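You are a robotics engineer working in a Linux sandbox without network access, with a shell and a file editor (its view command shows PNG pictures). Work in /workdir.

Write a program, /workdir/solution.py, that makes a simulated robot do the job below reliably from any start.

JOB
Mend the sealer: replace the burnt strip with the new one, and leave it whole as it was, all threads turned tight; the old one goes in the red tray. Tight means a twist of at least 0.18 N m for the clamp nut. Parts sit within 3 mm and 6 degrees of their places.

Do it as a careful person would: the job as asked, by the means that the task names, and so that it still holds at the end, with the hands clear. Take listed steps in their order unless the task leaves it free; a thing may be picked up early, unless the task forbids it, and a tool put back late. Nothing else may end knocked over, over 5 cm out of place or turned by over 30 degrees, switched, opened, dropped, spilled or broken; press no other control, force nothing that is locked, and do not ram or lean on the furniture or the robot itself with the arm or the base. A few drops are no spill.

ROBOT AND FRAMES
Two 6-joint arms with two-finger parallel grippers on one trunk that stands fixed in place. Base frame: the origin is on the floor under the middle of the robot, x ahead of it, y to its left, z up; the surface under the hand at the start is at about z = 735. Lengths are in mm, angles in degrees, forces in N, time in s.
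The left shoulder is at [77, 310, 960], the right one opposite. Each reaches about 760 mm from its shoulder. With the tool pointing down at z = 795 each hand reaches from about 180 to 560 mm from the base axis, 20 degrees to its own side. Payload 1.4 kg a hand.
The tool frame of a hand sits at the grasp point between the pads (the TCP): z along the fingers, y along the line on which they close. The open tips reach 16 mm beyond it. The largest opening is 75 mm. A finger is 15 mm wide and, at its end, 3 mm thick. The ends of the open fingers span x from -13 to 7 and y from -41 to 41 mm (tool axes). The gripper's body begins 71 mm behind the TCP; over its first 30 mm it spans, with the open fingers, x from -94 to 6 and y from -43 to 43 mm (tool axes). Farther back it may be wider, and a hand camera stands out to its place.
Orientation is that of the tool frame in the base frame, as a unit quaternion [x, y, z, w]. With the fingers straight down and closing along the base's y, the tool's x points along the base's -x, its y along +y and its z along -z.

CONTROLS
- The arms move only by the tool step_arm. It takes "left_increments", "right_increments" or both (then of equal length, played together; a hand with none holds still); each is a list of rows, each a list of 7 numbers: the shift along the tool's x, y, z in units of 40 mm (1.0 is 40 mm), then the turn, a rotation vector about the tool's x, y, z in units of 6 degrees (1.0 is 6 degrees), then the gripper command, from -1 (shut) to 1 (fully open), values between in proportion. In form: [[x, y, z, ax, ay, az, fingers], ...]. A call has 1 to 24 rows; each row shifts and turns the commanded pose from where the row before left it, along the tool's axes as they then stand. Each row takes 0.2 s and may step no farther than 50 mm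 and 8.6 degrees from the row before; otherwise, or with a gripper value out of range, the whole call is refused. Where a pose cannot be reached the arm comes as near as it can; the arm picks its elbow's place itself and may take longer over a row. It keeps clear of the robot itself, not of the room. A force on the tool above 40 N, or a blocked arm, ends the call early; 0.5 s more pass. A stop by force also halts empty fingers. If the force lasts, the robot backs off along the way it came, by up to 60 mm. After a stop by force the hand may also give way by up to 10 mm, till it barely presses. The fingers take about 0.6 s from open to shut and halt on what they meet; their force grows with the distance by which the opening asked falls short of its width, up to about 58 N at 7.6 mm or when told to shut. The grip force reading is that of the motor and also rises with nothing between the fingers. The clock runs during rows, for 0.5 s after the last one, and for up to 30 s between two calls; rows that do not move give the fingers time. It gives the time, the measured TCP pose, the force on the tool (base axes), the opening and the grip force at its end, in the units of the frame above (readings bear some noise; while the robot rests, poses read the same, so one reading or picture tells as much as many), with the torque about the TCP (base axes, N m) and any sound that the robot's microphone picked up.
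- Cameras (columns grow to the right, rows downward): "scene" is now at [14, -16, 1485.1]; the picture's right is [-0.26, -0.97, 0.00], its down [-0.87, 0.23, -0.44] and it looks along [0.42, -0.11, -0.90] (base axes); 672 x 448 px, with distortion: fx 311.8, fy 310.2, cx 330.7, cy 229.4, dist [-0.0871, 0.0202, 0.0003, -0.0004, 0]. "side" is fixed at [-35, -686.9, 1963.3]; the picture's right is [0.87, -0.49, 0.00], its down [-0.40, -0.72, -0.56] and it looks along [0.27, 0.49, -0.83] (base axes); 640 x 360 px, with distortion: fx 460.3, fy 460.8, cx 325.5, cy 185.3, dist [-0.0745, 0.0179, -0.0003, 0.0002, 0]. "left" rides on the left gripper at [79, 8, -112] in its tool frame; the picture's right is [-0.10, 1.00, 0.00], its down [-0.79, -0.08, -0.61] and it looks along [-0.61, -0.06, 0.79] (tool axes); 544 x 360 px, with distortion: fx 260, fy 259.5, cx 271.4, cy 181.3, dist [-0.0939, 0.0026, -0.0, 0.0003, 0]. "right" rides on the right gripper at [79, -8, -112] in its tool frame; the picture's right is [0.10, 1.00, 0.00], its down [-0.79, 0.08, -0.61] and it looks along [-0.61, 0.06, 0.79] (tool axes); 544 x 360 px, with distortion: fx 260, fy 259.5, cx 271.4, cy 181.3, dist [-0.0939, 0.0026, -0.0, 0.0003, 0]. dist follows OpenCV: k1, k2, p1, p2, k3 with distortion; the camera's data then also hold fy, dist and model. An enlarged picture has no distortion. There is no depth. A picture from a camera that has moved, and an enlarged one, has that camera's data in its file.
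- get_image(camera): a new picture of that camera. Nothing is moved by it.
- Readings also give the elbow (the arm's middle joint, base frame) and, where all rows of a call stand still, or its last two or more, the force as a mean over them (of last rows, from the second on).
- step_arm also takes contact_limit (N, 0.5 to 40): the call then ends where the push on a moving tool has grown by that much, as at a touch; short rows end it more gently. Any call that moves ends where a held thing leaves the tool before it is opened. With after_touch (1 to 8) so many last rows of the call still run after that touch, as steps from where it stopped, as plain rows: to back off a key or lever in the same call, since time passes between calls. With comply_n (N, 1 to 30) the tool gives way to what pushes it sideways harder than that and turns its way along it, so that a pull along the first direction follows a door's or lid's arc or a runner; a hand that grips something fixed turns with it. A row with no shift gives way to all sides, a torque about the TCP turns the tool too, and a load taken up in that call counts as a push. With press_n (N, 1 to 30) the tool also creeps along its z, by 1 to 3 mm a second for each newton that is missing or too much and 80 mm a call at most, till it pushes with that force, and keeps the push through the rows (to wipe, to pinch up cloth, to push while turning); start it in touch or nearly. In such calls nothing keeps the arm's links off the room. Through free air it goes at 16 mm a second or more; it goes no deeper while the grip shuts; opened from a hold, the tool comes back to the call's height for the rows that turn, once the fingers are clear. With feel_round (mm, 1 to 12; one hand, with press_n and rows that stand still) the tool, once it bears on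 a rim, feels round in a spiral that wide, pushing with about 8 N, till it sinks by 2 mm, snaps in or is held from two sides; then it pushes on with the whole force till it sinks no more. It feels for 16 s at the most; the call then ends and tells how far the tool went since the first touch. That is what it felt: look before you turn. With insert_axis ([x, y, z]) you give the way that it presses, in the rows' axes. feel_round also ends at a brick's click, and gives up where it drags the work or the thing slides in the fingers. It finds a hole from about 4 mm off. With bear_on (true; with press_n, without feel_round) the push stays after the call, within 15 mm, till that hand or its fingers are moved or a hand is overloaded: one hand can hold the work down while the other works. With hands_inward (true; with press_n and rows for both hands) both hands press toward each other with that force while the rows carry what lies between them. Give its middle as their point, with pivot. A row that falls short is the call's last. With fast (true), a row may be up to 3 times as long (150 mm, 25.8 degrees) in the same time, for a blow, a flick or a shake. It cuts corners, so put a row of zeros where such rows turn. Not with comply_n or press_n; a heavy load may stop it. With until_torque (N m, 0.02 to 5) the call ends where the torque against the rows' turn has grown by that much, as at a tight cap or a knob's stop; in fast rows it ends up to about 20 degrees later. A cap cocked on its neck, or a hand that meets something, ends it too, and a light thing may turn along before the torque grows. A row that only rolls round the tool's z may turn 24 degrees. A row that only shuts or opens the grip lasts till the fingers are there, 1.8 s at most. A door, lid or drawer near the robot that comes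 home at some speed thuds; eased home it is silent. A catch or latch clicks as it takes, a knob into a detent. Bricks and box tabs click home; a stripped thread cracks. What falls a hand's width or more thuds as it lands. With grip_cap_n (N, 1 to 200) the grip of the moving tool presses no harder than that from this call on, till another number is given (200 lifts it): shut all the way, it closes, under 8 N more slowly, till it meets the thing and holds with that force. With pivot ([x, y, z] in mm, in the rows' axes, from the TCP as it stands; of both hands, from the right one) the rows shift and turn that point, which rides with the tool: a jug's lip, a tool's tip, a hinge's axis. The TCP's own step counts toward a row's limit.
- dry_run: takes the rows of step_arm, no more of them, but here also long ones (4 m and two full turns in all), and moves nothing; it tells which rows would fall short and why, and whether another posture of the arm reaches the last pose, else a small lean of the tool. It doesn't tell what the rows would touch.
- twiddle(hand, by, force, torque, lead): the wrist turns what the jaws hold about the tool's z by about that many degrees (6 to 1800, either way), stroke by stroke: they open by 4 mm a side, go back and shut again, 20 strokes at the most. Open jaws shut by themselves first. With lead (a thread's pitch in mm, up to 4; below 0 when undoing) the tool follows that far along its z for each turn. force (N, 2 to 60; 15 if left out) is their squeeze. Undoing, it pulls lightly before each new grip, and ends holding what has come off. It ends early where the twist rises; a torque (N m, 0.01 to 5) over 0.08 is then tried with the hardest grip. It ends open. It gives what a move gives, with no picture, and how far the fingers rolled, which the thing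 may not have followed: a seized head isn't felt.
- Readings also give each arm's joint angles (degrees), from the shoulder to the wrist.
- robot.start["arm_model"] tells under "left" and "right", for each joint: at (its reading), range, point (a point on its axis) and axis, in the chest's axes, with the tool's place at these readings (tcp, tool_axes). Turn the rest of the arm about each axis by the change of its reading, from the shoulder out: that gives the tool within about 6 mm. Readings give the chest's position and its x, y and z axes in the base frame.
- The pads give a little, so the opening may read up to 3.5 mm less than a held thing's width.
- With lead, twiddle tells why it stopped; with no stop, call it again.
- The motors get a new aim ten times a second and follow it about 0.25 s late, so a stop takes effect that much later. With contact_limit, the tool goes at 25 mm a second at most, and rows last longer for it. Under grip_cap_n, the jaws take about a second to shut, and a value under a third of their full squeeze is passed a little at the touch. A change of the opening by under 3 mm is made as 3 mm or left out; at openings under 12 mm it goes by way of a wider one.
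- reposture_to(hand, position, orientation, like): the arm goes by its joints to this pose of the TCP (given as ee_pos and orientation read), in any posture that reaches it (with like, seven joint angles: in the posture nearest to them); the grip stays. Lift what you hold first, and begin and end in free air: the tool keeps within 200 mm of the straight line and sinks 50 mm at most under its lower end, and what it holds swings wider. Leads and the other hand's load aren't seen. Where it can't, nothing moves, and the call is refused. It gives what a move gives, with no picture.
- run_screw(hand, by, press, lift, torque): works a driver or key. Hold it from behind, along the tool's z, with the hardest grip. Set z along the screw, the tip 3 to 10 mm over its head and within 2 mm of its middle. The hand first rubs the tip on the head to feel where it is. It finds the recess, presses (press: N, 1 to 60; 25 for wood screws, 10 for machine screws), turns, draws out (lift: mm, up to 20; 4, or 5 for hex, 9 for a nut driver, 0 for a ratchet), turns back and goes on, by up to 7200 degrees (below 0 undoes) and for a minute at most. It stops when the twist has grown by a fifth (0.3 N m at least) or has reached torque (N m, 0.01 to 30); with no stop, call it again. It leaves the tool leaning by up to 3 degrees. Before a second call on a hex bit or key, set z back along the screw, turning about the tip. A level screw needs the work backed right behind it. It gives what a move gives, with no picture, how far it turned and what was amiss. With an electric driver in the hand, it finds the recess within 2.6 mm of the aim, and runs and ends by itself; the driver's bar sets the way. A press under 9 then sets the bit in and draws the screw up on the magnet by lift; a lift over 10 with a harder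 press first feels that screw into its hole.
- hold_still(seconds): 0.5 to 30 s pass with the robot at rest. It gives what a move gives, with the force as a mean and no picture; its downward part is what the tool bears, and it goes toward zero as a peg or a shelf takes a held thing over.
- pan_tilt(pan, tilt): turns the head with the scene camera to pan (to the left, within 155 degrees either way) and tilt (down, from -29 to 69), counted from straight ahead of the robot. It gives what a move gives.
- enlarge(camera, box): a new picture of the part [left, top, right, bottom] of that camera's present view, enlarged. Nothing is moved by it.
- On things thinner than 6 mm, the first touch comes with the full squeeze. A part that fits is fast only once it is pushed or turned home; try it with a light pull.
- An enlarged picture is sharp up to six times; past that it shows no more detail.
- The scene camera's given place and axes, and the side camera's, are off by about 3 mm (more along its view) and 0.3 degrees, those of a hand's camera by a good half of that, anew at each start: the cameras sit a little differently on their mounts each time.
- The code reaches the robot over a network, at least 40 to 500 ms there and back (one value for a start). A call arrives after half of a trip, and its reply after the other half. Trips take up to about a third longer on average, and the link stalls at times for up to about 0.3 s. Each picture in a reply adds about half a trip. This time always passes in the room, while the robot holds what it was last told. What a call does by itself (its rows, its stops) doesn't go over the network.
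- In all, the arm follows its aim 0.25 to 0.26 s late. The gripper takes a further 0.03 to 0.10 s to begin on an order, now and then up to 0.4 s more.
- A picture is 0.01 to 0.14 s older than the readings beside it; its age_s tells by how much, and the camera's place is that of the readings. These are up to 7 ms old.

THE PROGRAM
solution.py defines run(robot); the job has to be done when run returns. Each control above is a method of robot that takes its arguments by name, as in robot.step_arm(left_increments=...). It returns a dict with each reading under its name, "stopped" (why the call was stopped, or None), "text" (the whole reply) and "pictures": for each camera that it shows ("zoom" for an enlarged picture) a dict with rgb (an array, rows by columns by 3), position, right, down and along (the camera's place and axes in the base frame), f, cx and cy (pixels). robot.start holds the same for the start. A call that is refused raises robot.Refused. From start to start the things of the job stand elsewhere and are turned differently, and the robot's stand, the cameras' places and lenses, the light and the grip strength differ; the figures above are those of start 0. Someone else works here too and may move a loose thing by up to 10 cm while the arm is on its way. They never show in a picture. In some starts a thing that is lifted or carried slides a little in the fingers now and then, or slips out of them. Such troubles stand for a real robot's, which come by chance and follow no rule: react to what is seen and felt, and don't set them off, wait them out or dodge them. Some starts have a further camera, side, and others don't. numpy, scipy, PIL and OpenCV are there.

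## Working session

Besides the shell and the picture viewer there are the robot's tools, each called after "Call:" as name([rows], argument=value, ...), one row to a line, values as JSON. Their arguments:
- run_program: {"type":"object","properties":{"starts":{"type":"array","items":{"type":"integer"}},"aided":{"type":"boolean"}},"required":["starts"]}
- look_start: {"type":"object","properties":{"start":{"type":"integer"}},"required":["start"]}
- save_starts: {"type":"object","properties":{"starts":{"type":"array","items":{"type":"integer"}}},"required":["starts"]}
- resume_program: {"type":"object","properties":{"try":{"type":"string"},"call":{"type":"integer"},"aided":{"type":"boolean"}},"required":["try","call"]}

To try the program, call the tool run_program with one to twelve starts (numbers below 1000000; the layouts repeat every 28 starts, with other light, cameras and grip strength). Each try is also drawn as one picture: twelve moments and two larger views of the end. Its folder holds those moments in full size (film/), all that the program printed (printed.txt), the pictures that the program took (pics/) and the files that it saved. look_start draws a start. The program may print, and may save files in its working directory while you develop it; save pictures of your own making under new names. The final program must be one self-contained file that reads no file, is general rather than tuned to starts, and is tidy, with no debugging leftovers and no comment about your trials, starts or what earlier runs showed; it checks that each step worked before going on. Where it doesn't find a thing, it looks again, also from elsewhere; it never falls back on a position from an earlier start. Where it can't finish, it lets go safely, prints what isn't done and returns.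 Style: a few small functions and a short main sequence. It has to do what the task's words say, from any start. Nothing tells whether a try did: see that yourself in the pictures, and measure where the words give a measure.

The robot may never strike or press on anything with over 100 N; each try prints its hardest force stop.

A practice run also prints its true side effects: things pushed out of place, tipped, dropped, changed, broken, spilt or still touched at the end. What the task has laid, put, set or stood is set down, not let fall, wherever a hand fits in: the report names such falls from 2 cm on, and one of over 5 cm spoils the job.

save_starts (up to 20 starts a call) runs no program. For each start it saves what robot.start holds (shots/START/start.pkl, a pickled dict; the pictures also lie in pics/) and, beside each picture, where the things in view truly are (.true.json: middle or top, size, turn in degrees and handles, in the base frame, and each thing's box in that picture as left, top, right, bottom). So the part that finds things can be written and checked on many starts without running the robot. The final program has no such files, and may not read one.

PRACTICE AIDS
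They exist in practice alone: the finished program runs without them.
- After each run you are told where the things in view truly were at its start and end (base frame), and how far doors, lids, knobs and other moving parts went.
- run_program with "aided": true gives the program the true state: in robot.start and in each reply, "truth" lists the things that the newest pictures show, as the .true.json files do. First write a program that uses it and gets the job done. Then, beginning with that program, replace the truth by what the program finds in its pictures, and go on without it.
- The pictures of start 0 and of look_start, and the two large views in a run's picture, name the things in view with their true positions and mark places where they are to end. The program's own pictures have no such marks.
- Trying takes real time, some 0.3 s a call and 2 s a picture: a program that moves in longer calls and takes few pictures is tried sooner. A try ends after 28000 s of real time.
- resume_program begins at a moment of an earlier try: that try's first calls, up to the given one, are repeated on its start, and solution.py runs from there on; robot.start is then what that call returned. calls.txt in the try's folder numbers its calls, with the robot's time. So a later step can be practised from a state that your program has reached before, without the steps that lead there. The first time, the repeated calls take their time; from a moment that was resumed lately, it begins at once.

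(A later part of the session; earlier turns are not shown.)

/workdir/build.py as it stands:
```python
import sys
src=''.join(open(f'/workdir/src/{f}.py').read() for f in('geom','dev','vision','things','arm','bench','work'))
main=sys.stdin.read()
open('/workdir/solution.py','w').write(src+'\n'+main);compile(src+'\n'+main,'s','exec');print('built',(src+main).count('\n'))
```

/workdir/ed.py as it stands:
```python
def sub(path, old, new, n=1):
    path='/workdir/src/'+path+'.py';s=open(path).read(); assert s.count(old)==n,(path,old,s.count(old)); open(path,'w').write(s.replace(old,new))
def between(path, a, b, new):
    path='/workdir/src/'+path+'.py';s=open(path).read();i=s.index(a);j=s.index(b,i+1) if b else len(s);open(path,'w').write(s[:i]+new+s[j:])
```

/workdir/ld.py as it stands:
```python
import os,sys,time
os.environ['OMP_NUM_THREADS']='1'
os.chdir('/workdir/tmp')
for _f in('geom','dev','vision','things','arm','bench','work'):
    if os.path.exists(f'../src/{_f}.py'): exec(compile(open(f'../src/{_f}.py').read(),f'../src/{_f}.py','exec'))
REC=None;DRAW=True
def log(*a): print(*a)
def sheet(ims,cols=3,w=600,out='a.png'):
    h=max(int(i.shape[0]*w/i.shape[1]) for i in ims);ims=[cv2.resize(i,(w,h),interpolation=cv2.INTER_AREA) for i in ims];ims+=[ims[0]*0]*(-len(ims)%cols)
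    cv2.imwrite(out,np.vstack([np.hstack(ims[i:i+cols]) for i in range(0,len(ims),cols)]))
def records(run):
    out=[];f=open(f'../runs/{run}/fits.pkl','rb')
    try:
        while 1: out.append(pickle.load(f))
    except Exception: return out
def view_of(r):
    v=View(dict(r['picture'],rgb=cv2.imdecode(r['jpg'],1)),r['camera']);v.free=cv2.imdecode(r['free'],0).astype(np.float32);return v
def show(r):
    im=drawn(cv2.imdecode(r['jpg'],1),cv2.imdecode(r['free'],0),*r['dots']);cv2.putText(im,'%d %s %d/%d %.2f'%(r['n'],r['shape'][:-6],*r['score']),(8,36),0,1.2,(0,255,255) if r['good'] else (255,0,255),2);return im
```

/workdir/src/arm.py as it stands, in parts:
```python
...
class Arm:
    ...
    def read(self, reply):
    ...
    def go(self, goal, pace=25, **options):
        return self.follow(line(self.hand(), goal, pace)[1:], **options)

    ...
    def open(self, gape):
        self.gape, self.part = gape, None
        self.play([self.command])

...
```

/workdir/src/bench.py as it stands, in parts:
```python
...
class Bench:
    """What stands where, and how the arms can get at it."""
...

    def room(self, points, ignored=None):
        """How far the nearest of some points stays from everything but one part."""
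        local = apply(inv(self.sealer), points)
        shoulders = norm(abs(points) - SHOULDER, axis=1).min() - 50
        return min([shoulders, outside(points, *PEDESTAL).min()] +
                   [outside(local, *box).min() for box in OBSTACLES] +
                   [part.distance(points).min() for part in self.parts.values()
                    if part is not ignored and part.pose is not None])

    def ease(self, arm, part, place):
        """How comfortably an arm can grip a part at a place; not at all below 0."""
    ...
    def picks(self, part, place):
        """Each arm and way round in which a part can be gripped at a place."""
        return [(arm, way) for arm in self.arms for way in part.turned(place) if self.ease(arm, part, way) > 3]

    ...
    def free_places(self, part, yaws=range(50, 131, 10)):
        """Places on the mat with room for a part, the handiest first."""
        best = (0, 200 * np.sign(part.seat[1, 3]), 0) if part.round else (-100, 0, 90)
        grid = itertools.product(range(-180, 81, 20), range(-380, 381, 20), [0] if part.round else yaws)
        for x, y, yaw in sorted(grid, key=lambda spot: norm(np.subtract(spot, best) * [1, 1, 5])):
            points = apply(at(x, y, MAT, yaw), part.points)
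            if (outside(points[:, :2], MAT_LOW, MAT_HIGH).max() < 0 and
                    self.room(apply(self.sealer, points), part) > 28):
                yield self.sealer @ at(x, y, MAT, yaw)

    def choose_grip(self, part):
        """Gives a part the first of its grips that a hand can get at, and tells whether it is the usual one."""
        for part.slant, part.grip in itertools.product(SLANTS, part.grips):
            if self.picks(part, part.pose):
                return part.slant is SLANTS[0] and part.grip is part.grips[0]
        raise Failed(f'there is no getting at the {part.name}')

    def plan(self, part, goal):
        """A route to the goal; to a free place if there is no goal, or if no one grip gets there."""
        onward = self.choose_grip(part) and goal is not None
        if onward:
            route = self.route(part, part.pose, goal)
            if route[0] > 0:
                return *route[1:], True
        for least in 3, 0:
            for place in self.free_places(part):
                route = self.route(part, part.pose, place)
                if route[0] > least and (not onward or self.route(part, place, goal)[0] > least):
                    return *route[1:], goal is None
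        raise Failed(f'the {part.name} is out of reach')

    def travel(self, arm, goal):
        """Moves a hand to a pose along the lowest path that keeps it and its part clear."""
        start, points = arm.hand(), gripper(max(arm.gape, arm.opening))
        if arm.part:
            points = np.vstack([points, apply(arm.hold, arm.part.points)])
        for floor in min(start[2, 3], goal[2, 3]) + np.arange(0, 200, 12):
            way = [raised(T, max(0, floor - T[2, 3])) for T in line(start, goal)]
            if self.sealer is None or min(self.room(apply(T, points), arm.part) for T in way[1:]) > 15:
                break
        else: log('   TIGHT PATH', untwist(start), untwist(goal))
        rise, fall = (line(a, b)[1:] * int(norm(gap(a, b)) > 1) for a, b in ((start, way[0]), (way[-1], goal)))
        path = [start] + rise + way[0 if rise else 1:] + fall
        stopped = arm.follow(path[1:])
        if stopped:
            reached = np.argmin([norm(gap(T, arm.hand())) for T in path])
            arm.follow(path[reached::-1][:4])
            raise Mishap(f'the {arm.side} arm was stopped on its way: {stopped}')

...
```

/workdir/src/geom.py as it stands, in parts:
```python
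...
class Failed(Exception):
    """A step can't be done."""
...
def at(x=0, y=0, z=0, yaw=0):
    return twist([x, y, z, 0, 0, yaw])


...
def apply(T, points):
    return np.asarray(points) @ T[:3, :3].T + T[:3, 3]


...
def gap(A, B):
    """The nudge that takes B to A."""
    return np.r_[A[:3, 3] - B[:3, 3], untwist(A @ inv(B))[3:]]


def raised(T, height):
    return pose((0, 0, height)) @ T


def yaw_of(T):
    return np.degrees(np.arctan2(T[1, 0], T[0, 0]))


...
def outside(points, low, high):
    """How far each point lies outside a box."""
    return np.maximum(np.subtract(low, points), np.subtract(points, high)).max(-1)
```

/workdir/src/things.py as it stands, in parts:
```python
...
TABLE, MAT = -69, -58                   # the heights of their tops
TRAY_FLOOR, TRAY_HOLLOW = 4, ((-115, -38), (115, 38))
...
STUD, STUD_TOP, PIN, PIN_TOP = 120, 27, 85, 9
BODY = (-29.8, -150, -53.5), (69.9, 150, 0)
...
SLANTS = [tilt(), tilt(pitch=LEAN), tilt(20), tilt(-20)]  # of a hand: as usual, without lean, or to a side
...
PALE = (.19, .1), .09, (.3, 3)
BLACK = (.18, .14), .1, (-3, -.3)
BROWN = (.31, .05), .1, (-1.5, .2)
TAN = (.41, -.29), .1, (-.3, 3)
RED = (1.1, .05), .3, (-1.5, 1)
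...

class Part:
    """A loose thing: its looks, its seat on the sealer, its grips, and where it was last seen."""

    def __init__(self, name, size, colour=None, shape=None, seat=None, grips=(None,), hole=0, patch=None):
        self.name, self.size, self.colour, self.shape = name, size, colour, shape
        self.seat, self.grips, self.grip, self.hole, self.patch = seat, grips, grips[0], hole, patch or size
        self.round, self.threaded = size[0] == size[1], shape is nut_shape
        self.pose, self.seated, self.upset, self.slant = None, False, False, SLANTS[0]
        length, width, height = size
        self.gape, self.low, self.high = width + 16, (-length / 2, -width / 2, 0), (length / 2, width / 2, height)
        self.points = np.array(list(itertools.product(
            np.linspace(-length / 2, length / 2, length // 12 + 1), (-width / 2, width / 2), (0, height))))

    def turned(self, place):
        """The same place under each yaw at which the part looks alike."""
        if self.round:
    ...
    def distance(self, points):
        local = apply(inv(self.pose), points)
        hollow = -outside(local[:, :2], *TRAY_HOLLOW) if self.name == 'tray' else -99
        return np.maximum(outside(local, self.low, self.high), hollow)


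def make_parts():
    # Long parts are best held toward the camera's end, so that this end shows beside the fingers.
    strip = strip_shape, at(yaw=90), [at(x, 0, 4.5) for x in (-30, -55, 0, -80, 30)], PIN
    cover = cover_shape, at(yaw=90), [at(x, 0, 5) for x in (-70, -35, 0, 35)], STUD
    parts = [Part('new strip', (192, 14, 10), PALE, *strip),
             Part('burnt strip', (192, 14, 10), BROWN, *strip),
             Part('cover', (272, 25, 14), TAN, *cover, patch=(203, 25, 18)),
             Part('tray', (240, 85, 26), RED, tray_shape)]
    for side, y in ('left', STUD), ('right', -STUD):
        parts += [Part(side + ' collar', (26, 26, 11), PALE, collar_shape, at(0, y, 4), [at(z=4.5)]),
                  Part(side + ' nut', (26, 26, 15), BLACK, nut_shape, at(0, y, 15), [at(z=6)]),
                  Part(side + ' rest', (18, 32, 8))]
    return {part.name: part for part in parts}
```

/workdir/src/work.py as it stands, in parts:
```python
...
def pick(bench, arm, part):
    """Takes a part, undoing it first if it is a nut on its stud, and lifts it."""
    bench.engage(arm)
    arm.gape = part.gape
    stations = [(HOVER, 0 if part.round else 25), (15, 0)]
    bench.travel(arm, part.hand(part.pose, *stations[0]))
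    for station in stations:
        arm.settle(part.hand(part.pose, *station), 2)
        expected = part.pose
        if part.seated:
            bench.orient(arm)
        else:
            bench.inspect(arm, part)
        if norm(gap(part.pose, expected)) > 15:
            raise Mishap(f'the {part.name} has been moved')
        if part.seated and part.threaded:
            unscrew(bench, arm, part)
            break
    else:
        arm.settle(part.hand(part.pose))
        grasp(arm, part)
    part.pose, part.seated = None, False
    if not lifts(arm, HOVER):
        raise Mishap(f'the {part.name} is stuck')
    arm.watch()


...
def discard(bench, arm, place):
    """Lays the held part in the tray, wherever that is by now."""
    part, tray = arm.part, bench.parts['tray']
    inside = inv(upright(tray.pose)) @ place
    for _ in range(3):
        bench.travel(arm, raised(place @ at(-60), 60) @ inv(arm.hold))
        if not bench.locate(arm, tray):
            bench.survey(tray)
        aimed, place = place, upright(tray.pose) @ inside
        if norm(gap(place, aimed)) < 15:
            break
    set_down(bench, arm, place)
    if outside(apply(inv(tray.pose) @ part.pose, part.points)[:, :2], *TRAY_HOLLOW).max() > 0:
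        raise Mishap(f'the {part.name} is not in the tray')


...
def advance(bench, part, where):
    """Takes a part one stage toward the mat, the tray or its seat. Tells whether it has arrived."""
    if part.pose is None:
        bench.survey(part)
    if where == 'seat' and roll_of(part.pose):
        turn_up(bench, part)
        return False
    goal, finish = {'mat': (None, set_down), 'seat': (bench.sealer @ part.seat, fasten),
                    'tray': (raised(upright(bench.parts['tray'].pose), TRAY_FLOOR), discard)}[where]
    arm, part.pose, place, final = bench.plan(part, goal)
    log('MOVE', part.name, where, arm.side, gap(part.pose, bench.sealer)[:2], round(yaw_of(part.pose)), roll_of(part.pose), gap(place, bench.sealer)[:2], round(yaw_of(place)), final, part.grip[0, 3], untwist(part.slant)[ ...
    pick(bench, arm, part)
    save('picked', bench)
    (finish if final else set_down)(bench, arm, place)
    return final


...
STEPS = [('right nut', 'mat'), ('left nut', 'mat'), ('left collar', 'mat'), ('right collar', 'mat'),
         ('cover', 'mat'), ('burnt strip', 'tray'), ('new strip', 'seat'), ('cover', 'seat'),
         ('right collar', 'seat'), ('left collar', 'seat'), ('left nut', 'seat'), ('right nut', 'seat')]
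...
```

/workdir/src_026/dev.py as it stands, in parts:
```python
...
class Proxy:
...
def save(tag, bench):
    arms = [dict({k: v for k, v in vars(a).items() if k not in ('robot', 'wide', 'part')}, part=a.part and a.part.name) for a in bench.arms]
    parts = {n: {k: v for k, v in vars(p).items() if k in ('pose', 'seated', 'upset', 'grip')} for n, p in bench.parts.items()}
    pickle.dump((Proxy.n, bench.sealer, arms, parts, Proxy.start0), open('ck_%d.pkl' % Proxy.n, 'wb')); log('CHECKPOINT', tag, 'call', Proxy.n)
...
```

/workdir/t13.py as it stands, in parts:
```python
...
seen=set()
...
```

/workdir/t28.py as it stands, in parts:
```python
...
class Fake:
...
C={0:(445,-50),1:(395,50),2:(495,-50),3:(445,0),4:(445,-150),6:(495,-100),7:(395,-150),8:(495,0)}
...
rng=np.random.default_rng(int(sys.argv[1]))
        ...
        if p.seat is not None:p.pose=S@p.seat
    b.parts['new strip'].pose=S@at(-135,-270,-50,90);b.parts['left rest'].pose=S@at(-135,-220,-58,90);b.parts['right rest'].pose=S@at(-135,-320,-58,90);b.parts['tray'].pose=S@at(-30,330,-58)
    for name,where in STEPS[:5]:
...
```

```bash
cd /workdir && cat > tmp/e.py <<'EOF'
exec(open('/workdir/ed.py').read())
sub('bench',"if part.round else (-100, 0, 90)","if part.round else (-160, 0, 90)")
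sub('work',"        if norm(gap(part.pose, expected)) > 15:\n","        if norm(gap(part.pose, expected)) > 15 or bench.ease(arm, part, part.pose) < -5:\n")
EOF
export OMP_NUM_THREADS=1; python3 t13.py > tmp/o1.txt; python3 tmp/e.py; python3 t13.py; echo; cut -d'|' -f1,5-9 tmp/o1.txt
```

```text
0 [445.0, -50.0] 3 s rn:R 0>0 @0,-200 e16/16 [-80 100] | ln:L 0>0 @0,200 e15/16 [-105 70] | lc:L -90>0 @-60,200 e14/16 | rc:R 90>0 @-60,-200 e14/16 | c:R 90>90 @-160,0 e14/14 | bs:L -90>0 e13/17 | ns:R 90>90 e6/14 | c:R 90>90 e14/14 | rc:R 0>90 e16/14 | lc:L 0>-90 e16/14 | ln:L 0>0 e16/15 | rn:R 0>0 e16/16
1 [395.0, 50.0] 3 s rn:R 0>0 @0,-200 e15/16 [-70 105] | ln:L 0>0 @0,200 e16/16 [-102 77] | lc:L -90>0 @-60,200 e14/16 | rc:R 90>0 @-60,-200 e14/16 | c:L -90>-90 @-160,0 e14/14 | bs:L -90>0 e14/17 | ns:R 90>90 e15/13 | c:L -90>-90 e14/14 | rc:R 0>90 e16/14 | lc:L 0>-90 e16/14 | ln:L 0>0 e16/16 | rn:R 0>0 e16/15
2 [495.0, -50.0] 4 s rn:R 0>0 @0,-200 e16/16 [-80 100] | ln:L 0>0 @0,200 e15/16 [-105 55] | lc:L -90>0 @-60,200 e14/16 | rc:R 90>0 @-60,-200 e14/16 | c:R 90>90 @-160,0 e14/14 | bs:R 90>90 @-100,0 e14/14 | bs:L -90>0 e13/17 | ns:R 90>90 e9/14 | c:R 90>90 e14/14 | rc:R 0>90 e16/14 | lc:L 0>-90 e16/14 | ln:L 0>0 e16/15 | rn:R 0>0 e16/16
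3 [445.0, 0.0] 4 s rn:R 0>0 @0,-200 e15/16 [-77 102] | ln:L 0>0 @0,200 e15/16 [-102 77] | lc:L -90>0 @-60,200 e14/16 | rc:R 90>0 @-60,-200 e14/16 | c:L -90>-90 @-160,0 e14/14 | bs:L -90>0 e13/17 | ns:R 90>90 e15/13 | c:L -90>-90 e14/14 | rc:R 0>90 e16/14 | lc:L 0>-90 e16/14 | ln:L 0>0 e16/15 | rn:R 0>0 e16/15
4 [445.0, -150.0] 6 s rn:R 0>0 @0,-200 e17/17 [-87 92] | ln:L 0>0 @0,200 e14/15 [-105 30] | lc:L -90>0 @-60,200 e13/15 | rc:R 90>0 @-60,-200 e15/17 | c:R 90>90 @-160,0 e15/15 | bs:R 90>90 @-100,0 e15/15 | bs:L -90>0 e12/16 | ns:R -90>-100 @40,-280 e16/16 | ns:R 80>90 e10/15 | c:R 90>90 e15/15 | rc:R 0>90 e17/15 | lc:L 0>-90 e15/13 | ln:L 0>0 e15/14 | rn:R 0>0 e17/17
6 [495.0, -100.0] 6 s rn:R 0>0 @0,-200 e16/17 [-85 95] | ln:L 0>0 @0,200 e15/15 [-100 35] | lc:L -90>0 @-60,200 e13/15 | rc:R 90>0 @-60,-200 e15/17 | c:R 90>90 @-160,0 e14/14 | bs:R 90>90 @-100,0 e14/14 | bs:L -90>0 e13/16 | ns:R -90>-100 @40,-280 e16/16 | ns:R 80>90 e16/14 | c:R 90>90 e14/14 | rc:R 0>90 e17/15 | lc:L 0>-90 e15/13 | ln:L 0>0 e15/15 | rn:R 0>0 e17/16
7 [395.0, -150.0] 5 s rn:R 0>0 @0,-200 e17/17 [-87 92] | ln:L 0>0 @0,200 e14/15 [-105 50] | lc:L -90>0 @-60,200 e13/15 | rc:R 90>0 @-60,-200 e15/17 | c:R 90>90 @-160,0 e15/13 | bs:L -90>0 e11/16 | ns:R -90>-100 @40,-280 e16/16 | ns:R 80>90 e6/15 | c:R 90>90 e13/15 | rc:R 0>90 e17/15 | lc:L 0>-90 e15/13 | ln:L 0>0 e15/14 | rn:R 0>0 e17/17
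8 [495.0, 0.0] 4 s rn:R 0>0 @0,-200 e15/16 [-70 105] | ln:L 0>0 @0,200 e15/16 [-105 70] | lc:L -90>0 @-60,200 e14/16 | rc:R 90>0 @-60,-200 e14/16 | c:L -90>-90 @-160,0 e14/14 | bs:L -90>0 e13/17 | ns:R 90>90 e15/13 | c:L -90>-90 e14/14 | rc:R 0>90 e16/14 | lc:L 0>-90 e16/14 | ln:L 0>0 e16/15 | rn:R 0>0 e16/15

0 [445.0, -50.0] 3 s rn:R 0>0 @0,-200 e16/16 [-80 100] | c:R 90>90 @-100,0 e14/14 | bs:L -90>0 e13/17 | ns:R 90>90 e6/14 | c:R 90>90 e14/14 | rc:R 0>90 e16/14 
1 [395.0, 50.0] 4 s rn:R 0>0 @0,-200 e15/16 [-70 105] | c:L -90>-90 @-100,0 e14/14 | bs:L -90>0 e14/17 | ns:R 90>90 e15/13 | c:L -90>-90 e14/14 | rc:R 0>90 e16/14 
2 [495.0, -50.0] 4 s rn:R 0>0 @0,-200 e16/16 [-80 100] | c:R 90>90 @-100,0 e14/14 | bs:R 90>90 @-160,0 e14/14 | bs:L -90>0 e13/17 | ns:R 90>90 e9/14 | c:R 90>90 e14/14 
3 [445.0, 0.0] 4 s rn:R 0>0 @0,-200 e15/16 [-77 102] | c:L -90>-90 @-100,0 e14/14 | bs:L -90>0 e13/17 | ns:R 90>90 e15/13 | c:L -90>-90 e14/14 | rc:R 0>90 e16/14 
4 [445.0, -150.0] 7 s rn:R 0>0 @0,-200 e17/17 [-87 92] | c:R 90>90 @-100,0 e15/15 | bs:R 90>90 @-160,0 e15/15 | bs:L -90>0 e12/16 | ns:R -90>-100 @40,-280 e16/16 | ns:R 80>90 e10/15 
6 [495.0, -100.0] 7 s rn:R 0>0 @0,-200 e16/17 [-85 95] | c:R 90>90 @-100,0 e14/14 | bs:R 90>90 @-160,0 e14/14 | bs:L -90>0 e13/16 | ns:R -90>-100 @40,-280 e16/16 | ns:R 80>90 e16/14 
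7 [395.0, -150.0] 5 s rn:R 0>0 @0,-200 e17/17 [-87 92] | c:R 90>90 @-100,0 e15/15 | bs:L -90>0 e11/16 | ns:R -90>-100 @40,-280 e16/16 | ns:R 80>90 e6/15 | c:R 90>90 e15/15 
8 [495.0, 0.0] 3 s rn:R 0>0 @0,-200 e15/16 [-70 105] | c:L -90>-90 @-100,0 e14/14 | bs:L -90>0 e13/17 | ns:R 90>90 e15/13 | c:L -90>-90 e14/14 | rc:R 0>90 e16/14 
```

```bash
cd /workdir && for f in runs/0{16,20,21,23}_*/log.txt; do grep -B60 -A25 -E "MISHAP.*(has been moved|not where)" $f | grep -E "MOVE|MISHAP.*(has been moved|not where)" | grep -m1 -B1 -A1 MISHAP | sed 's/  */ /g' | cut -d' ' -f3-12 | tr '\n' '|' | sed "s/^/${f:5:13} /"; echo; done | grep .
```

```text
sed: -e expression #1, char 16: unknown option to 's'
sed: -e expression #1, char 16: unknown option to 's'
sed: -e expression #1, char 17: unknown option to 's'
sed: -e expression #1, char 17: unknown option to 's'
sed: -e expression #1, char 16: unknown option to 's'
sed: -e expression #1, char 17: unknown option to 's'
sed: -e expression #1, char 17: unknown option to 's'
sed: -e expression #1, char 16: unknown option to 's'
sed: -e expression #1, char 16: unknown option to 's'
sed: -e expression #1, char 16: unknown option to 's'
sed: -e expression #1, char 16: unknown option to 's'
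sed: -e expression #1, char 16: unknown option to 's'
sed: -e expression #1, char 16: unknown option to 's'
sed: -e expression #1, char 17: unknown option to 's'
sed: -e expression #1, char 17: unknown option to 's'
sed: -e expression #1, char 17: unknown option to 's'
sed: -e expression #1, char 16: unknown option to 's'
sed: -e expression #1, char 17: unknown option to 's'
sed: -e expression #1, char 17: unknown option to 's'
sed: -e expression #1, char 16: unknown option to 's'
sed: -e expression #1, char 16: unknown option to 's'
sed: -e expression #1, char 16: unknown option to 's'
sed: -e expression #1, char 16: unknown option to 's'
sed: -e expression #1, char 16: unknown option to 's'
sed: -e expression #1, char 16: unknown option to 's'
sed: -e expression #1, char 19: unknown option to 's'
sed: -e expression #1, char 17: unknown option to 's'
sed: -e expression #1, char 16: unknown option to 's'
sed: -e expression #1, char 17: unknown option to 's'
sed: -e expression #1, char 19: unknown option to 's'
sed: -e expression #1, char 17: unknown option to 's'
sed: -e expression #1, char 19: unknown option to 's'
sed: -e expression #1, char 17: unknown option to 's'
sed: -e expression #1, char 19: unknown option to 's'
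sed: -e expression #1, char 17: unknown option to 's'
sed: -e expression #1, char 16: unknown option to 's'
sed: -e expression #1, char 19: unknown option to 's'
sed: -e expression #1, char 19: unknown option to 's'
sed: -e expression #1, char 19: unknown option to 's'
sed: -e expression #1, char 19: unknown option to 's'
sed: -e expression #1, char 19: unknown option to 's'
sed: -e expression #1, char 19: unknown option to 's'
sed: -e expression #1, char 19: unknown option to 's'
sed: -e expression #1, char 19: unknown option to 's'
sed: -e expression #1, char 19: unknown option to 's'
sed: -e expression #1, char 19: unknown option to 's'
sed: -e expression #1, char 19: unknown option to 's'
sed: -e expression #1, char 19: unknown option to 's'
```

```bash
cd /workdir && for f in runs/0{20,21,23}_*/log.txt; do grep -E "MOVE|MISHAP.*(has been moved|not where)" $f | grep -m1 -B1 -A1 MISHAP | grep MOVE | sed 's/  */ /g;s/\[ /[/g' | cut -d' ' -f4-10 | tr '\n' '|' | sed "s#^#${f:5:12} #"; echo; done | grep .
```

```text
020_start10/ cover seat right [-102.87 1.13 90.27] [0.|cover seat right [-168.03 -39.88 88. ]|
020_start3/l cover seat left [-101.64 -0.64 -90.25] [0.|cover seat right [-89.74 -64.5 89.67] [0.|
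020_start6/l burnt strip tray left [-159.4 -0.04 -90.05]|burnt strip tray left [-160. -0.55 -90.|
021_start1/l right nut seat right [0.66 -199.08 -0.14]|right nut seat right [-33.74 -242.49 -0.14]|
021_start215 cover seat left [-100.66 2.21 -90.3 ]|cover seat left [-179.9 -38.46 -88. ]|
021_start41/ left collar seat left [-59.98 199.55 -0.02]|left collar seat left [-35.74 260.07 -90.02]|
021_start474 left collar seat left [-59.36 198.95 -0.24]|left collar seat left [-115.01 149.66 -0.24]|
023_start102 new strip seat right [28.08 -321.99 -100.|new strip seat right [28.08 -321.99 -100.|
023_start850 right collar seat right [-57.14 -198.41 -0.24]|right collar seat right [-2.68 -250.32 -0.24]|
023_start893 cover seat right [-100.93 -2.83 89.63] [0.|cover seat right [-116.15 59.71 92. ]|
```

```bash
cd /workdir && cat > t29.py <<'EOF'
src=open('/workdir/t28.py').read();exec(src[:src.index('rng=np')])
n=0;b=Proxy.bench=Bench(Fake(n));b.sealer=S=at(*C[n],804)
for p in b.parts.values():
    if p.seat is not None:p.pose=S@p.seat
b.parts['new strip'].pose=S@at(-135,-270,-50,90);b.parts['left rest'].pose=S@at(-135,-220,-58,90);b.parts['right rest'].pose=S@at(-135,-320,-58,90);b.parts['tray'].pose=S@at(-30,330,-58)
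for name,where in STEPS[:5]:
    part=b.parts[name];part.pose=b.plan(part,None)[2]
b.parts['burnt strip'].pose=S@at(-30,330,-54);p=b.parts['new strip']
for cov in (-100,0),(-100,40),(-120,60),(-120,100),(-160,0):
    b.parts['cover'].pose=S@at(*cov,MAT,90);rng=np.random.default_rng(0);bad=[];hit=0;N=0
    for k in range(500):
        f=rng.uniform();xy=f*np.array((-135,-270))+rng.normal(0,(15,15));yaw=90+rng.normal(0,12);top=outside(xy,BODY[0][:2],BODY[1][:2])<0
        p.pose=S@at(*xy,0 if top else MAT,yaw)
        if b.parts['cover'].distance(apply(p.pose,p.points)).min()<0: hit+=1
        if b.room(apply(raised(p.pose,1),p.points),p)<=0: continue
        N+=1
        try: b.choose_grip(p)
        except Failed: bad.append((*xy.round().astype(int).tolist(),round(yaw)))
    print(cov,'on cover',hit,'free',N,'bad',len(bad),bad[:12])
EOF
export OMP_NUM_THREADS=1; python3 t29.py
```

```text
(-100, 0) on cover 120 free 176 bad 15 [(-42, -44, 90), (-49, -140, 107), (-48, -59, 97), (-40, -118, 91), (-42, -106, 94), (-45, -75, 91), (-56, -82, 96), (-53, -102, 105), (-46, -37, 90), (32, -5, 102), (-49, -74, 96), (-50, -100, 106)]
(-100, 40) on cover 66 free 212 bad 15 [(-42, -44, 90), (-49, -140, 107), (-48, -59, 97), (-40, -118, 91), (-42, -106, 94), (-45, -75, 91), (-56, -82, 96), (-53, -102, 105), (-46, -37, 90), (32, -5, 102), (-49, -74, 96), (-50, -100, 106)]
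(-120, 60) on cover 16 free 240 bad 9 [(-42, -44, 90), (-40, -118, 91), (-42, -106, 94), (-45, -75, 91), (-46, -37, 90), (32, -5, 102), (-44, -66, 90), (-48, -81, 91), (-40, -84, 88)]
(-120, 100) on cover 1 free 250 bad 9 [(-42, -44, 90), (-40, -118, 91), (-42, -106, 94), (-45, -75, 91), (-46, -37, 90), (32, -5, 102), (-44, -66, 90), (-48, -81, 91), (-40, -84, 88)]
(-160, 0) on cover 5 free 251 bad 9 [(-42, -44, 90), (-40, -118, 91), (-42, -106, 94), (-45, -75, 91), (-46, -37, 90), (32, -5, 102), (-44, -66, 90), (-48, -81, 91), (-40, -84, 88)]
```

```bash
cd /workdir && cat > tmp/e.py <<'EOF'
exec(open('/workdir/ed.py').read())
sub('bench',"if part.round else (-160, 0, 90)","if part.round else (-120, 60, 90)")
EOF
export OMP_NUM_THREADS=1; python3 tmp/e.py; (timeout 500 python3 t28.py 1 9 1 2 4 7 > tmp/o1.txt 2>&1 &); python3 t13.py | cut -d'|' -f1,5-10; timeout 400 python3 t28.py 5 9 6 8 | cut -c1-150; sleep 20; cut -c1-150 tmp/o1.txt
```

```text
0 [445.0, -50.0] 3 s rn:R 0>0 @0,-200 e16/16 [-80 100] | c:R 90>90 @-120,60 e14/14 | bs:L -90>0 e13/17 | ns:R 90>90 e6/14 | c:R 90>90 e14/14 | rc:R 0>90 e16/14 | lc:L 0>-90 e16/14 
1 [395.0, 50.0] 3 s rn:R 0>0 @0,-200 e15/16 [-70 105] | c:L -90>-90 @-120,60 e14/15 | bs:L -90>0 e14/17 | ns:R 90>90 e15/13 | c:L -90>-90 e15/14 | rc:R 0>90 e16/14 | lc:L 0>-90 e16/14 
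2 [495.0, -50.0] 4 s rn:R 0>0 @0,-200 e16/16 [-80 100] | c:R 90>90 @-120,60 e14/14 | bs:R 90>90 @-180,60 e14/13 | bs:L -90>0 e13/17 | ns:R 90>90 e9/14 | c:R 90>90 e14/14 | rc:R 0>90 e16/14 
3 [445.0, 0.0] 4 s rn:R 0>0 @0,-200 e15/16 [-77 102] | c:L -90>-90 @-120,60 e14/14 | bs:L -90>0 e13/17 | ns:R 90>90 e15/13 | c:L -90>-90 e14/14 | rc:R 0>90 e16/14 | lc:L 0>-90 e16/14 
4 [445.0, -150.0] 5 s rn:R 0>0 @0,-200 e17/17 [-87 92] | c:R 90>90 @-120,60 e15/14 | bs:R 90>90 @-180,60 e15/14 | bs:L -90>0 e13/16 | ns:R -90>-100 @40,-280 e16/16 | ns:R 80>90 e10/15 | c:R 90>90 e14/15 
6 [495.0, -100.0] 5 s rn:R 0>0 @0,-200 e16/17 [-85 95] | c:R 90>90 @-120,60 e14/14 | bs:R 90>90 @-180,60 e14/14 | bs:L -90>0 e13/16 | ns:R -90>-100 @40,-280 e16/16 | ns:R 80>90 e16/14 | c:R 90>90 e14/14 
7 [395.0, -150.0] 4 s rn:R 0>0 @0,-200 e17/17 [-87 92] | c:R 90>90 @-120,60 e15/14 | bs:L -90>0 e11/16 | ns:R -90>-100 @40,-280 e16/16 | ns:R 80>90 e6/15 | c:R 90>90 e14/15 | rc:R 0>90 e17/15 
8 [495.0, 0.0] 4 s rn:R 0>0 @0,-200 e15/16 [-70 105] | c:L -90>-90 @-120,60 e14/14 | bs:L -90>0 e13/17 | ns:R 90>90 e15/13 | c:L -90>-90 e14/14 | rc:R 0>90 e16/14 | lc:L 0>-90 e16/14 
6 old top [-28. 107.] 139 180 0s TRAY
6 new top [-30.  -3.] 89 0 0s SEAT
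6 new top [-24. -91.] 91 180 2s tip(55,-280,-90,r-90) tip(60,-280,90,r0) SEAT
6 old mat [-21. 242.] 180 180 0s TRAY
6 new mat [-172. -244.] 83 90 1s tip(60,-280,90,r0) SEAT
6 new mat [-165. -267.] 90 180 2s tip(55,-300,90,r90) tip(60,-280,90,r0) SEAT
6 old top [-16.  69.] 64 90 0s relay(-185,60,90,r90) TRAY
6 new top [ 22. -58.] 58 180 1s FAILED there is no getting at
6 new mat [-66. -53.] 90 180 3s relay(-180,60,90,r180) tip(55,-300,90,r90) tip(60,-280,90,r0) SEAT
8 old top [-25.  40.] 109 90 0s TRAY
8 new mat [ -86. -133.] 90 180 2s tip(55,-300,90,r90) tip(60,-280,90,r0) SEAT
8 new mat [-109. -185.] 104 180 2s tip(55,-280,-90,r-90) tip(60,-280,90,r0) SEAT
8 old top [ 7. 83.] 146 0 0s relay(-180,60,-90,r0) TRAY
8 new mat [ -98. -262.] 83 -90 4s tip(0,-300,-30,r0) relay(40,-280,-100,r0) SEAT
8 new top [ -13. -119.] 118 -90 1s tip(20,-320,59,r0) SEAT
8 old top [-9. 10.] 87 180 0s TRAY
8 new top [ -6. -91.] 108 0 0s SEAT
8 new top [ -9. -38.] 76 90 2s relay(-185,60,90,r90) tip(60,-280,90,r0) SEAT
1 old mat [ -6. 230.] 155 90 0s TRAY
1 new mat [-110. -170.] 110 90 1s tip(60,-280,90,r0) SEAT
1 new mat [-186. -264.] 82 -90 5s relay(-175,60,90,r-90) relay(-175,60,90,r-90) relay(-175,60,90,r-90) relay(-175,60,90,r-90) relay(-175,60,90,r-90) r
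1 old top [  1. -10.] 82 180 0s TRAY
1 new top [ -2. -18.] 96 180 2s tip(-2,-304,-30,r-90) tip(60,-300,-90,r0) SEAT
1 new top [-22. -39.] 57 180 3s tip(-2,-304,-30,r-90) tip(60,-300,-90,r0) SEAT
1 old top [-23. 139.] 148 180 0s TRAY
1 new mat [-101. -219.] 88 0 0s SEAT
1 new top [ 12. -33.] 90 180 2s tip(-2,-304,-30,r-90) tip(60,-300,-90,r0) SEAT
2 old top [  5. 126.] 67 0 0s relay(-180,60,-90,r0) TRAY
2 new top [  -4. -127.] 87 180 2s tip(55,-280,-90,r-90) tip(60,-280,90,r0) SEAT
2 new mat [ -88. -212.] 107 90 1s tip(60,-280,90,r0) SEAT
2 old mat [ 23. 326.] -13 90 0s TRAY
2 new mat [-121. -163.] 120 90 1s tip(60,-280,90,r0) SEAT
2 new top [-10. -76.] 80 0 0s relay(-180,60,90,r0) SEAT
2 old top [-16. 108.] 122 180 0s TRAY
2 new mat [ -72. -135.] 72 180 3s relay(-180,60,90,r180) tip(55,-300,90,r90) tip(60,-280,90,r0) SEAT
2 new mat [-107. -205.] 94 90 1s tip(60,-280,90,r0) SEAT
4 old top [-15. 117.] 60 -90 0s relay(-175,60,90,r-90) TRAY
4 new top [ -20. -107.] 93 -90 2s tip(20,-320,59,r0) SEAT
4 new top [ 45. -60.] 67 0 0s FAILED there is no getting at
4 old mat [-92. 124.] 91 0 0s FAILED there is no getting at
4 new top [ 46. -45.] 84 90 1s FAILED there is no getting at
4 new mat [ -91. -149.] 79 90 3s tip(60,-280,90,r0) relay(40,-280,-100,r0) SEAT
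4 old top [18. 39.] 74 0 0s relay(-180,60,90,r0) TRAY
4 new mat [-46. -23.] 86 180 1s FAILED there is no getting at
4 new top [ 41. -41.] 59 90 4s relay(-185,60,90,r90) tip(60,-280,90,r0) relay(40,-280,-100,r0) SEAT
7 old top [-12.  19.] 86 90 0s TRAY
7 new top [-25.  12.] 81 0 0s SEAT
7 new mat [-61. -42.] 91 180 5s FAILED the new strip is out o
7 old top [-6. 66.] 84 -90 0s TRAY
7 new mat [ -80. -182.] 77 0 1s relay(40,-280,-100,r0) SEAT
7 new top [ -5. -11.] 74 90 2s tip(20,-320,59,r0) SEAT
7 old top [-24. 150.] 42 180 0s TRAY
7 new top [ -3. -22.] 119 180 4s tip(75,-300,90,r90) tip(60,-300,-90,r0) relay(40,-280,-100,r0) SEAT
7 new top [-24. -44.] 84 0 0s SEAT
```

```bash
cd /workdir && cat > tmp/e.py <<'EOF'
exec(open('/workdir/ed.py').read())
sub('bench',"        best = (0, 200 * np.sign(part.seat[1, 3]), 0) if part.round else (-120, 60, 90)\n","")
sub('bench',"np.subtract(spot, best)","np.subtract(spot, part.park)")
between('bench','    def choose_grip','    def travel','''    def plan(self, part, goal):
        """Chooses a grip and a route, and tells whether that ends at the goal.

        It ends at a free place if there is no goal, or if the usual grip doesn't get there in one go."""
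        for k, (part.slant, part.grip) in enumerate(itertools.product(SLANTS, part.grips)):
            if not self.picks(part, part.pose):
                continue
            onward = k == 0 and goal is not None
            if onward:
                route = self.route(part, part.pose, goal)
                if route[0] > 0:
                    return *route[1:], True
            for least in 3, 0:
                for place in self.free_places(part):
                    route = self.route(part, part.pose, place)
                    if route[0] > least and (not onward or self.route(part, place, goal)[0] > least):
                        return *route[1:], goal is None
        raise Failed(f'there is no getting at the {part.name}')

''')
between('things','class Part','        self.round, self','''class Part:
    """A loose thing: its looks, its seat on the sealer, its grips, and where it was last seen."""

    def __init__(self, name, size, colour=None, shape=None, seat=None, grips=(None,), hole=0, park=None, patch=None):
        self.name, self.size, self.colour, self.shape, self.patch = name, size, colour, shape, patch or size
        self.seat, self.grips, self.grip, self.hole = seat, grips, grips[0], hole
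        self.park = park  # the x, y and yaw near which it is best laid on the mat
''')
between('things',"    parts = [Part('new","    return {part",'''    parts = [Part('new strip', (192, 14, 10), PALE, *strip, park=(0, -280, 90)),
             Part('burnt strip', (192, 14, 10), BROWN, *strip, park=(-160, 0, 90)),
             Part('cover', (272, 25, 14), TAN, *cover, park=(-120, 60, 90), patch=(203, 25, 18)),
             Part('tray', (240, 85, 26), RED, tray_shape)]
    for side, sign in ('left', 1), ('right', -1):
        y, park = sign * STUD, (0, sign * 200, 0)
        parts += [Part(side + ' collar', (26, 26, 11), PALE, collar_shape, at(0, y, 4), [at(z=4.5)], park=park),
                  Part(side + ' nut', (26, 26, 15), BLACK, nut_shape, at(0, y, 15), [at(z=6)], park=park),
                  Part(side + ' rest', (18, 32, 8))]
''')
EOF
export OMP_NUM_THREADS=1; python3 tmp/e.py; (timeout 500 python3 t28.py 1 12 1 2 4 7 > tmp/o1.txt 2>&1 &); python3 t13.py | cut -d'|' -f1,5-9; timeout 400 python3 t28.py 7 12 6 8 0 3 > tmp/o2.txt; sleep 30; cat tmp/o1.txt tmp/o2.txt | awk '{n=gsub(/relay|tip/,"&"); c[n]++; if (n>2 || /FAIL|LOOP|top[-0-9]/) print substr($0,1,170)} END{for(k in c) print k,c[k]}'
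```

```text
0 [445.0, -50.0] 3 s rn:R 0>0 @0,-200 e16/16 [-80 100] | c:R 90>90 @-120,60 e14/14 | bs:L -90>0 e13/17 | ns:R 90>90 e6/14 | c:R 90>90 e14/14 | rc:R 0>90 e16/14 
1 [395.0, 50.0] 3 s rn:R 0>0 @0,-200 e15/16 [-70 105] | c:L -90>-90 @-120,60 e14/15 | bs:L -90>0 e14/17 | ns:R 90>90 e15/13 | c:L -90>-90 e15/14 | rc:R 0>90 e16/14 
2 [495.0, -50.0] 4 s rn:R 0>0 @0,-200 e16/16 [-80 100] | c:R 90>90 @-120,60 e14/14 | bs:R 90>90 @-180,0 e14/14 | bs:L -90>0 e13/17 | ns:R 90>90 e9/14 | c:R 90>90 e14/14 
3 [445.0, 0.0] 3 s rn:R 0>0 @0,-200 e15/16 [-77 102] | c:L -90>-90 @-120,60 e14/14 | bs:L -90>0 e13/17 | ns:R 90>90 e15/13 | c:L -90>-90 e14/14 | rc:R 0>90 e16/14 
4 [445.0, -150.0] 4 s rn:R 0>0 @0,-200 e17/17 [-87 92] | c:R 90>90 @-120,60 e15/14 | bs:R 90>90 @-180,0 e15/15 | bs:L -90>0 e12/16 | ns:R -90>-100 @40,-280 e16/16 | ns:R 80>90 e10/15 
6 [495.0, -100.0] 4 s rn:R 0>0 @0,-200 e16/17 [-85 95] | c:R 90>90 @-120,60 e14/14 | bs:R 90>90 @-180,0 e14/14 | bs:L -90>0 e13/16 | ns:R -90>-90 @60,-280 e16/16 | ns:R 90>90 e1/14 
7 [395.0, -150.0] 3 s rn:R 0>0 @0,-200 e17/17 [-87 92] | c:R 90>90 @-120,60 e15/14 | bs:L -90>0 e11/16 | ns:R -90>-100 @40,-280 e16/16 | ns:R 80>90 e6/15 | c:R 90>90 e14/15 
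8 [495.0, 0.0] 3 s rn:R 0>0 @0,-200 e15/16 [-70 105] | c:L -90>-90 @-120,60 e14/14 | bs:L -90>0 e13/17 | ns:R 90>90 e15/13 | c:L -90>-90 e14/14 | rc:R 0>90 e16/14 
1 new mat [-186. -264.] 82 -90 2s relay(65,-280,90,r-90) tip(0,-300,-30,r0) relay(60,-280,-90,r0) SEAT
2 new mat [ -72. -135.] 72 180 3s relay(60,-280,90,r180) tip(55,-280,-90,r-90) tip(60,-280,90,r0) SEAT
2 new top [ 45. -60.] 67 0 0s FAILED there is no getting at
2 old mat [-92. 124.] 91 0 0s FAILED there is no getting at
2 new top [ 46. -45.] 84 90 1s FAILED there is no getting at
4 new mat [-46. -23.] 86 180 1s FAILED there is no getting at
4 new top [ 41. -41.] 59 90 2s relay(35,-279,80,r90) tip(60,-280,90,r0) relay(40,-280,-100,r0) SEAT
4 new mat [-61. -42.] 91 180 5s relay(-180,-80,-90,r180) tip(55,-280,-90,r-90) tip(60,-280,90,r0) relay(40,-280,-100,r0) SEAT
7 old top [ 17. 124.] 155 0 72s relay(40,-280,-100,r0) relay(40,-280,-100,r0) relay(40,-280,-100,r0) relay(40,-280,-100,r0) relay(40,-280,-100,r0) relay(40,-280,-100,r0) 
7 new mat [-50.  34.] 88 0 0s FAILED there is no getting at
7 new top [  21. -110.] 95 -90 3s relay(44,-280,80,r-90) tip(0,-300,-30,r0) relay(40,-280,-100,r0) SEAT
7 new top [-18. -89.] 75 -90 3s relay(44,-280,80,r-90) tip(0,-300,-30,r0) relay(40,-280,-100,r0) SEAT
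7 new top [  5. -37.] 114 180 3s relay(60,-280,-90,r180) tip(55,-300,-90,r-90) tip(60,-300,-90,r0) relay(40,-280,-100,r0) SEAT
6 new top [-10. -73.] 79 180 3s relay(60,-280,90,r180) tip(55,-280,-90,r-90) tip(60,-280,90,r0) SEAT
6 new mat [ -42. -148.] 102 90 1s FAILED there is no getting at
6 new mat [-102. -240.] 109 180 3s relay(60,-280,-90,r180) tip(55,-280,-90,r-90) tip(60,-280,90,r0) SEAT
8 new top [13. 14.] 107 -90 4s relay(-175,-80,-90,r90) tip(0,-300,-30,r0) relay(60,-280,-90,r0) SEAT
8 new top [  2. -28.] 98 -90 3s relay(65,-280,90,r-90) tip(0,-300,-30,r0) relay(60,-280,-90,r0) SEAT
8 new mat [-68. -60.] 76 180 3s relay(60,-280,90,r180) tip(55,-280,-90,r-90) tip(60,-280,90,r0) SEAT
0 new mat [ -43. -102.] 92 180 1s FAILED there is no getting at
0 new top [ 12. -57.] 73 -90 2s relay(65,-280,90,r-90) tip(0,-300,-30,r0) relay(60,-280,-90,r0) SEAT
0 new top [ 25. -80.] 74 180 3s relay(60,-280,90,r180) tip(55,-320,-90,r-90) tip(60,-280,90,r0) SEAT
3 new mat [-69. -61.] 108 -90 4s relay(-175,-80,-90,r90) tip(0,-300,-30,r0) relay(60,-280,-90,r0) SEAT
3 new mat [-45. -67.] 88 180 1s FAILED there is no getting at
3 old mat [-37. 304.] 178 180 0s FAILED there is no getting at
0 40
1 21
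2 19
3 13
4 2
8 1
```

```bash
cd /workdir && cat > tmp/e.py <<'EOF'
exec(open('/workdir/ed.py').read())
sub('bench',"range(-180, 81, 20)","range(-180, 81, 10)")
sub('bench',"for least in 3, 0:","for least in 8, 0:")
EOF
export OMP_NUM_THREADS=1; python3 tmp/e.py; python3 t13.py | cut -d'|' -f1,3-10; cat > t30.py <<'EOF'
src=open('/workdir/t28.py').read();exec(src[:src.index('rng=np')])
for n in C:
    b=Proxy.bench=Bench(Fake(n));b.sealer=S=at(*C[n],804)
    for p in b.parts.values():
        if p.seat is not None:p.pose=S@p.seat
    b.parts['new strip'].pose=S@at(-135,-270,-50,90);b.parts['left rest'].pose=S@at(-135,-220,-58,90);b.parts['right rest'].pose=S@at(-135,-320,-58,90);b.parts['tray'].pose=S@at(-30,330,-58)
    for name,where in STEPS[:5]:
        part=b.parts[name];part.pose=b.plan(part,None)[2]
    for name,where,st in ('burnt strip','tray',(40,-280,MAT,80)),('new strip','seat',(-170,150,MAT,90)):
        p=b.parts[name];p.pose=S@at(*st);ST=dict(p=p,log=[]);t=time.time()
        try:
            for i in range(3):
                if advance(b,p,where):break
                ST['log'][-1]+='(%d,%d,%d)'%(*gap(p.pose,S)[:2],yaw_of(p.pose))
        except Failed as e: ST['log'].append('FAILED')
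        print(n,name[:3],'%.0fs'%(time.time()-t),*ST['log'],end=' | ');p.pose=S@at(-30,330,-54)
    print()
EOF
timeout 400 python3 t30.py
```

```text
0 [445.0, -50.0] 4 s rn:R 0>0 @0,-200 e16/16 [-80 100] | lc:L -90>0 @-60,200 e14/16 | rc:R 90>0 @-60,-200 e14/16 | c:R 90>90 @-120,60 e14/14 | bs:L -90>0 e13/17 | ns:R 90>90 e6/14 | c:R 90>90 e14/14 | rc:R 0>90 e16/14 | lc:L 0>-90 e16/14 
1 [395.0, 50.0] 4 s rn:R 0>0 @0,-200 e15/16 [-70 105] | lc:L -90>0 @-60,200 e14/16 | rc:R 90>0 @-60,-200 e14/16 | c:L -90>-90 @-120,60 e14/15 | bs:L -90>0 e14/17 | ns:R 90>90 e15/13 | c:L -90>-90 e15/14 | rc:R 0>90 e16/14 | lc:L 0>-90 e16/14 
2 [495.0, -50.0] 4 s rn:R 0>0 @0,-200 e16/16 [-80 100] | lc:L -90>0 @-60,200 e14/16 | rc:R 90>0 @-60,-200 e14/16 | c:R 90>90 @-120,60 e14/14 | bs:R 90>90 @-170,0 e14/14 | bs:L -90>0 e13/17 | ns:R 90>90 e9/14 | c:R 90>90 e14/14 | rc:R 0>90 e16/14 
3 [445.0, 0.0] 3 s rn:R 0>0 @0,-200 e15/16 [-77 102] | lc:L -90>0 @-60,200 e14/16 | rc:R 90>0 @-60,-200 e14/16 | c:L -90>-90 @-120,60 e14/14 | bs:L -90>0 e13/17 | ns:R 90>90 e15/13 | c:L -90>-90 e14/14 | rc:R 0>90 e16/14 | lc:L 0>-90 e16/14 
4 [445.0, -150.0] 4 s rn:R 0>0 @0,-200 e17/17 [-87 92] | lc:L -90>0 @-60,200 e13/15 | rc:R 90>0 @-60,-200 e15/17 | c:R 90>90 @-120,60 e15/14 | bs:R 90>90 @-170,0 e15/15 | bs:L -90>0 e12/16 | ns:R -90>-100 @40,-280 e16/16 | ns:R 80>90 e10/15 | c:R 90>90 e14/15 
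6 [495.0, -100.0] 4 s rn:R 0>0 @0,-200 e16/17 [-85 95] | lc:L -90>0 @-60,200 e13/15 | rc:R 90>0 @-60,-200 e15/17 | c:R 90>90 @-120,60 e14/14 | bs:R 90>90 @-170,0 e14/14 | bs:L -90>0 e13/16 | ns:R -90>-90 @50,-280 e16/16 | ns:R 90>90 e6/14 | c:R 90>90 e14/14 
7 [395.0, -150.0] 4 s rn:R 0>0 @0,-200 e17/17 [-87 92] | lc:L -90>0 @-60,200 e13/15 | rc:R 90>0 @-60,-200 e15/17 | c:R 90>90 @-120,60 e15/14 | bs:L -90>0 e11/16 | ns:R -90>-100 @40,-280 e16/16 | ns:R 80>90 e6/15 | c:R 90>90 e14/15 | rc:R 0>90 e17/15 
8 [495.0, 0.0] 3 s rn:R 0>0 @0,-200 e15/16 [-70 105] | lc:L -90>0 @-60,200 e14/16 | rc:R 90>0 @-60,-200 e14/16 | c:L -90>-90 @-120,60 e14/14 | bs:L -90>0 e13/17 | ns:R 90>90 e15/13 | c:L -90>-90 e14/14 | rc:R 0>90 e16/14 | lc:L 0>-90 e16/14 
0 bur 0s relay(-170,0,90) TRAY | 0 new 0s SEAT | 
1 bur 8s relay(-170,0,90) TRAY | 1 new 0s SEAT | 
2 bur 0s relay(-170,0,90) TRAY | 2 new 0s SEAT | 
3 bur 0s relay(-170,0,90) TRAY | 3 new 0s SEAT | 
4 bur 0s relay(-170,0,90) TRAY | 4 new 0s SEAT | 
6 bur 0s relay(-170,0,90) TRAY | 6 new 0s SEAT | 
7 bur 8s relay(-170,0,90) TRAY | 7 new 0s SEAT | 
8 bur 0s relay(-170,0,90) TRAY | 8 new 0s SEAT | 
```

```bash
cd /workdir && cat > tmp/e.py <<'EOF'
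exec(open('/workdir/ed.py').read())
sub('bench','''    def room(self''','''    def in_tray(self, part):
        points = apply(inv(self.parts['tray'].pose) @ part.pose, part.points)
        return outside(points[:, :2], *TRAY_HOLLOW).max() < 2

    def room(self''')
sub('work',"    if outside(apply(inv(tray.pose) @ part.pose, part.points)[:, :2], *TRAY_HOLLOW).max() > 0:\n","    if not bench.in_tray(part):\n")
sub('work',"    goal, finish = {","    if where == 'tray' and bench.in_tray(part) and not bench.picks(part, part.pose):\n        return True\n    goal, finish = {")
sub('dev',"('pose', 'seated', 'upset', 'grip')","('pose', 'seated', 'upset', 'grip', 'slant')")
EOF
python3 tmp/e.py; python3 build.py < main_full.txt
```

```text
built 1385
```

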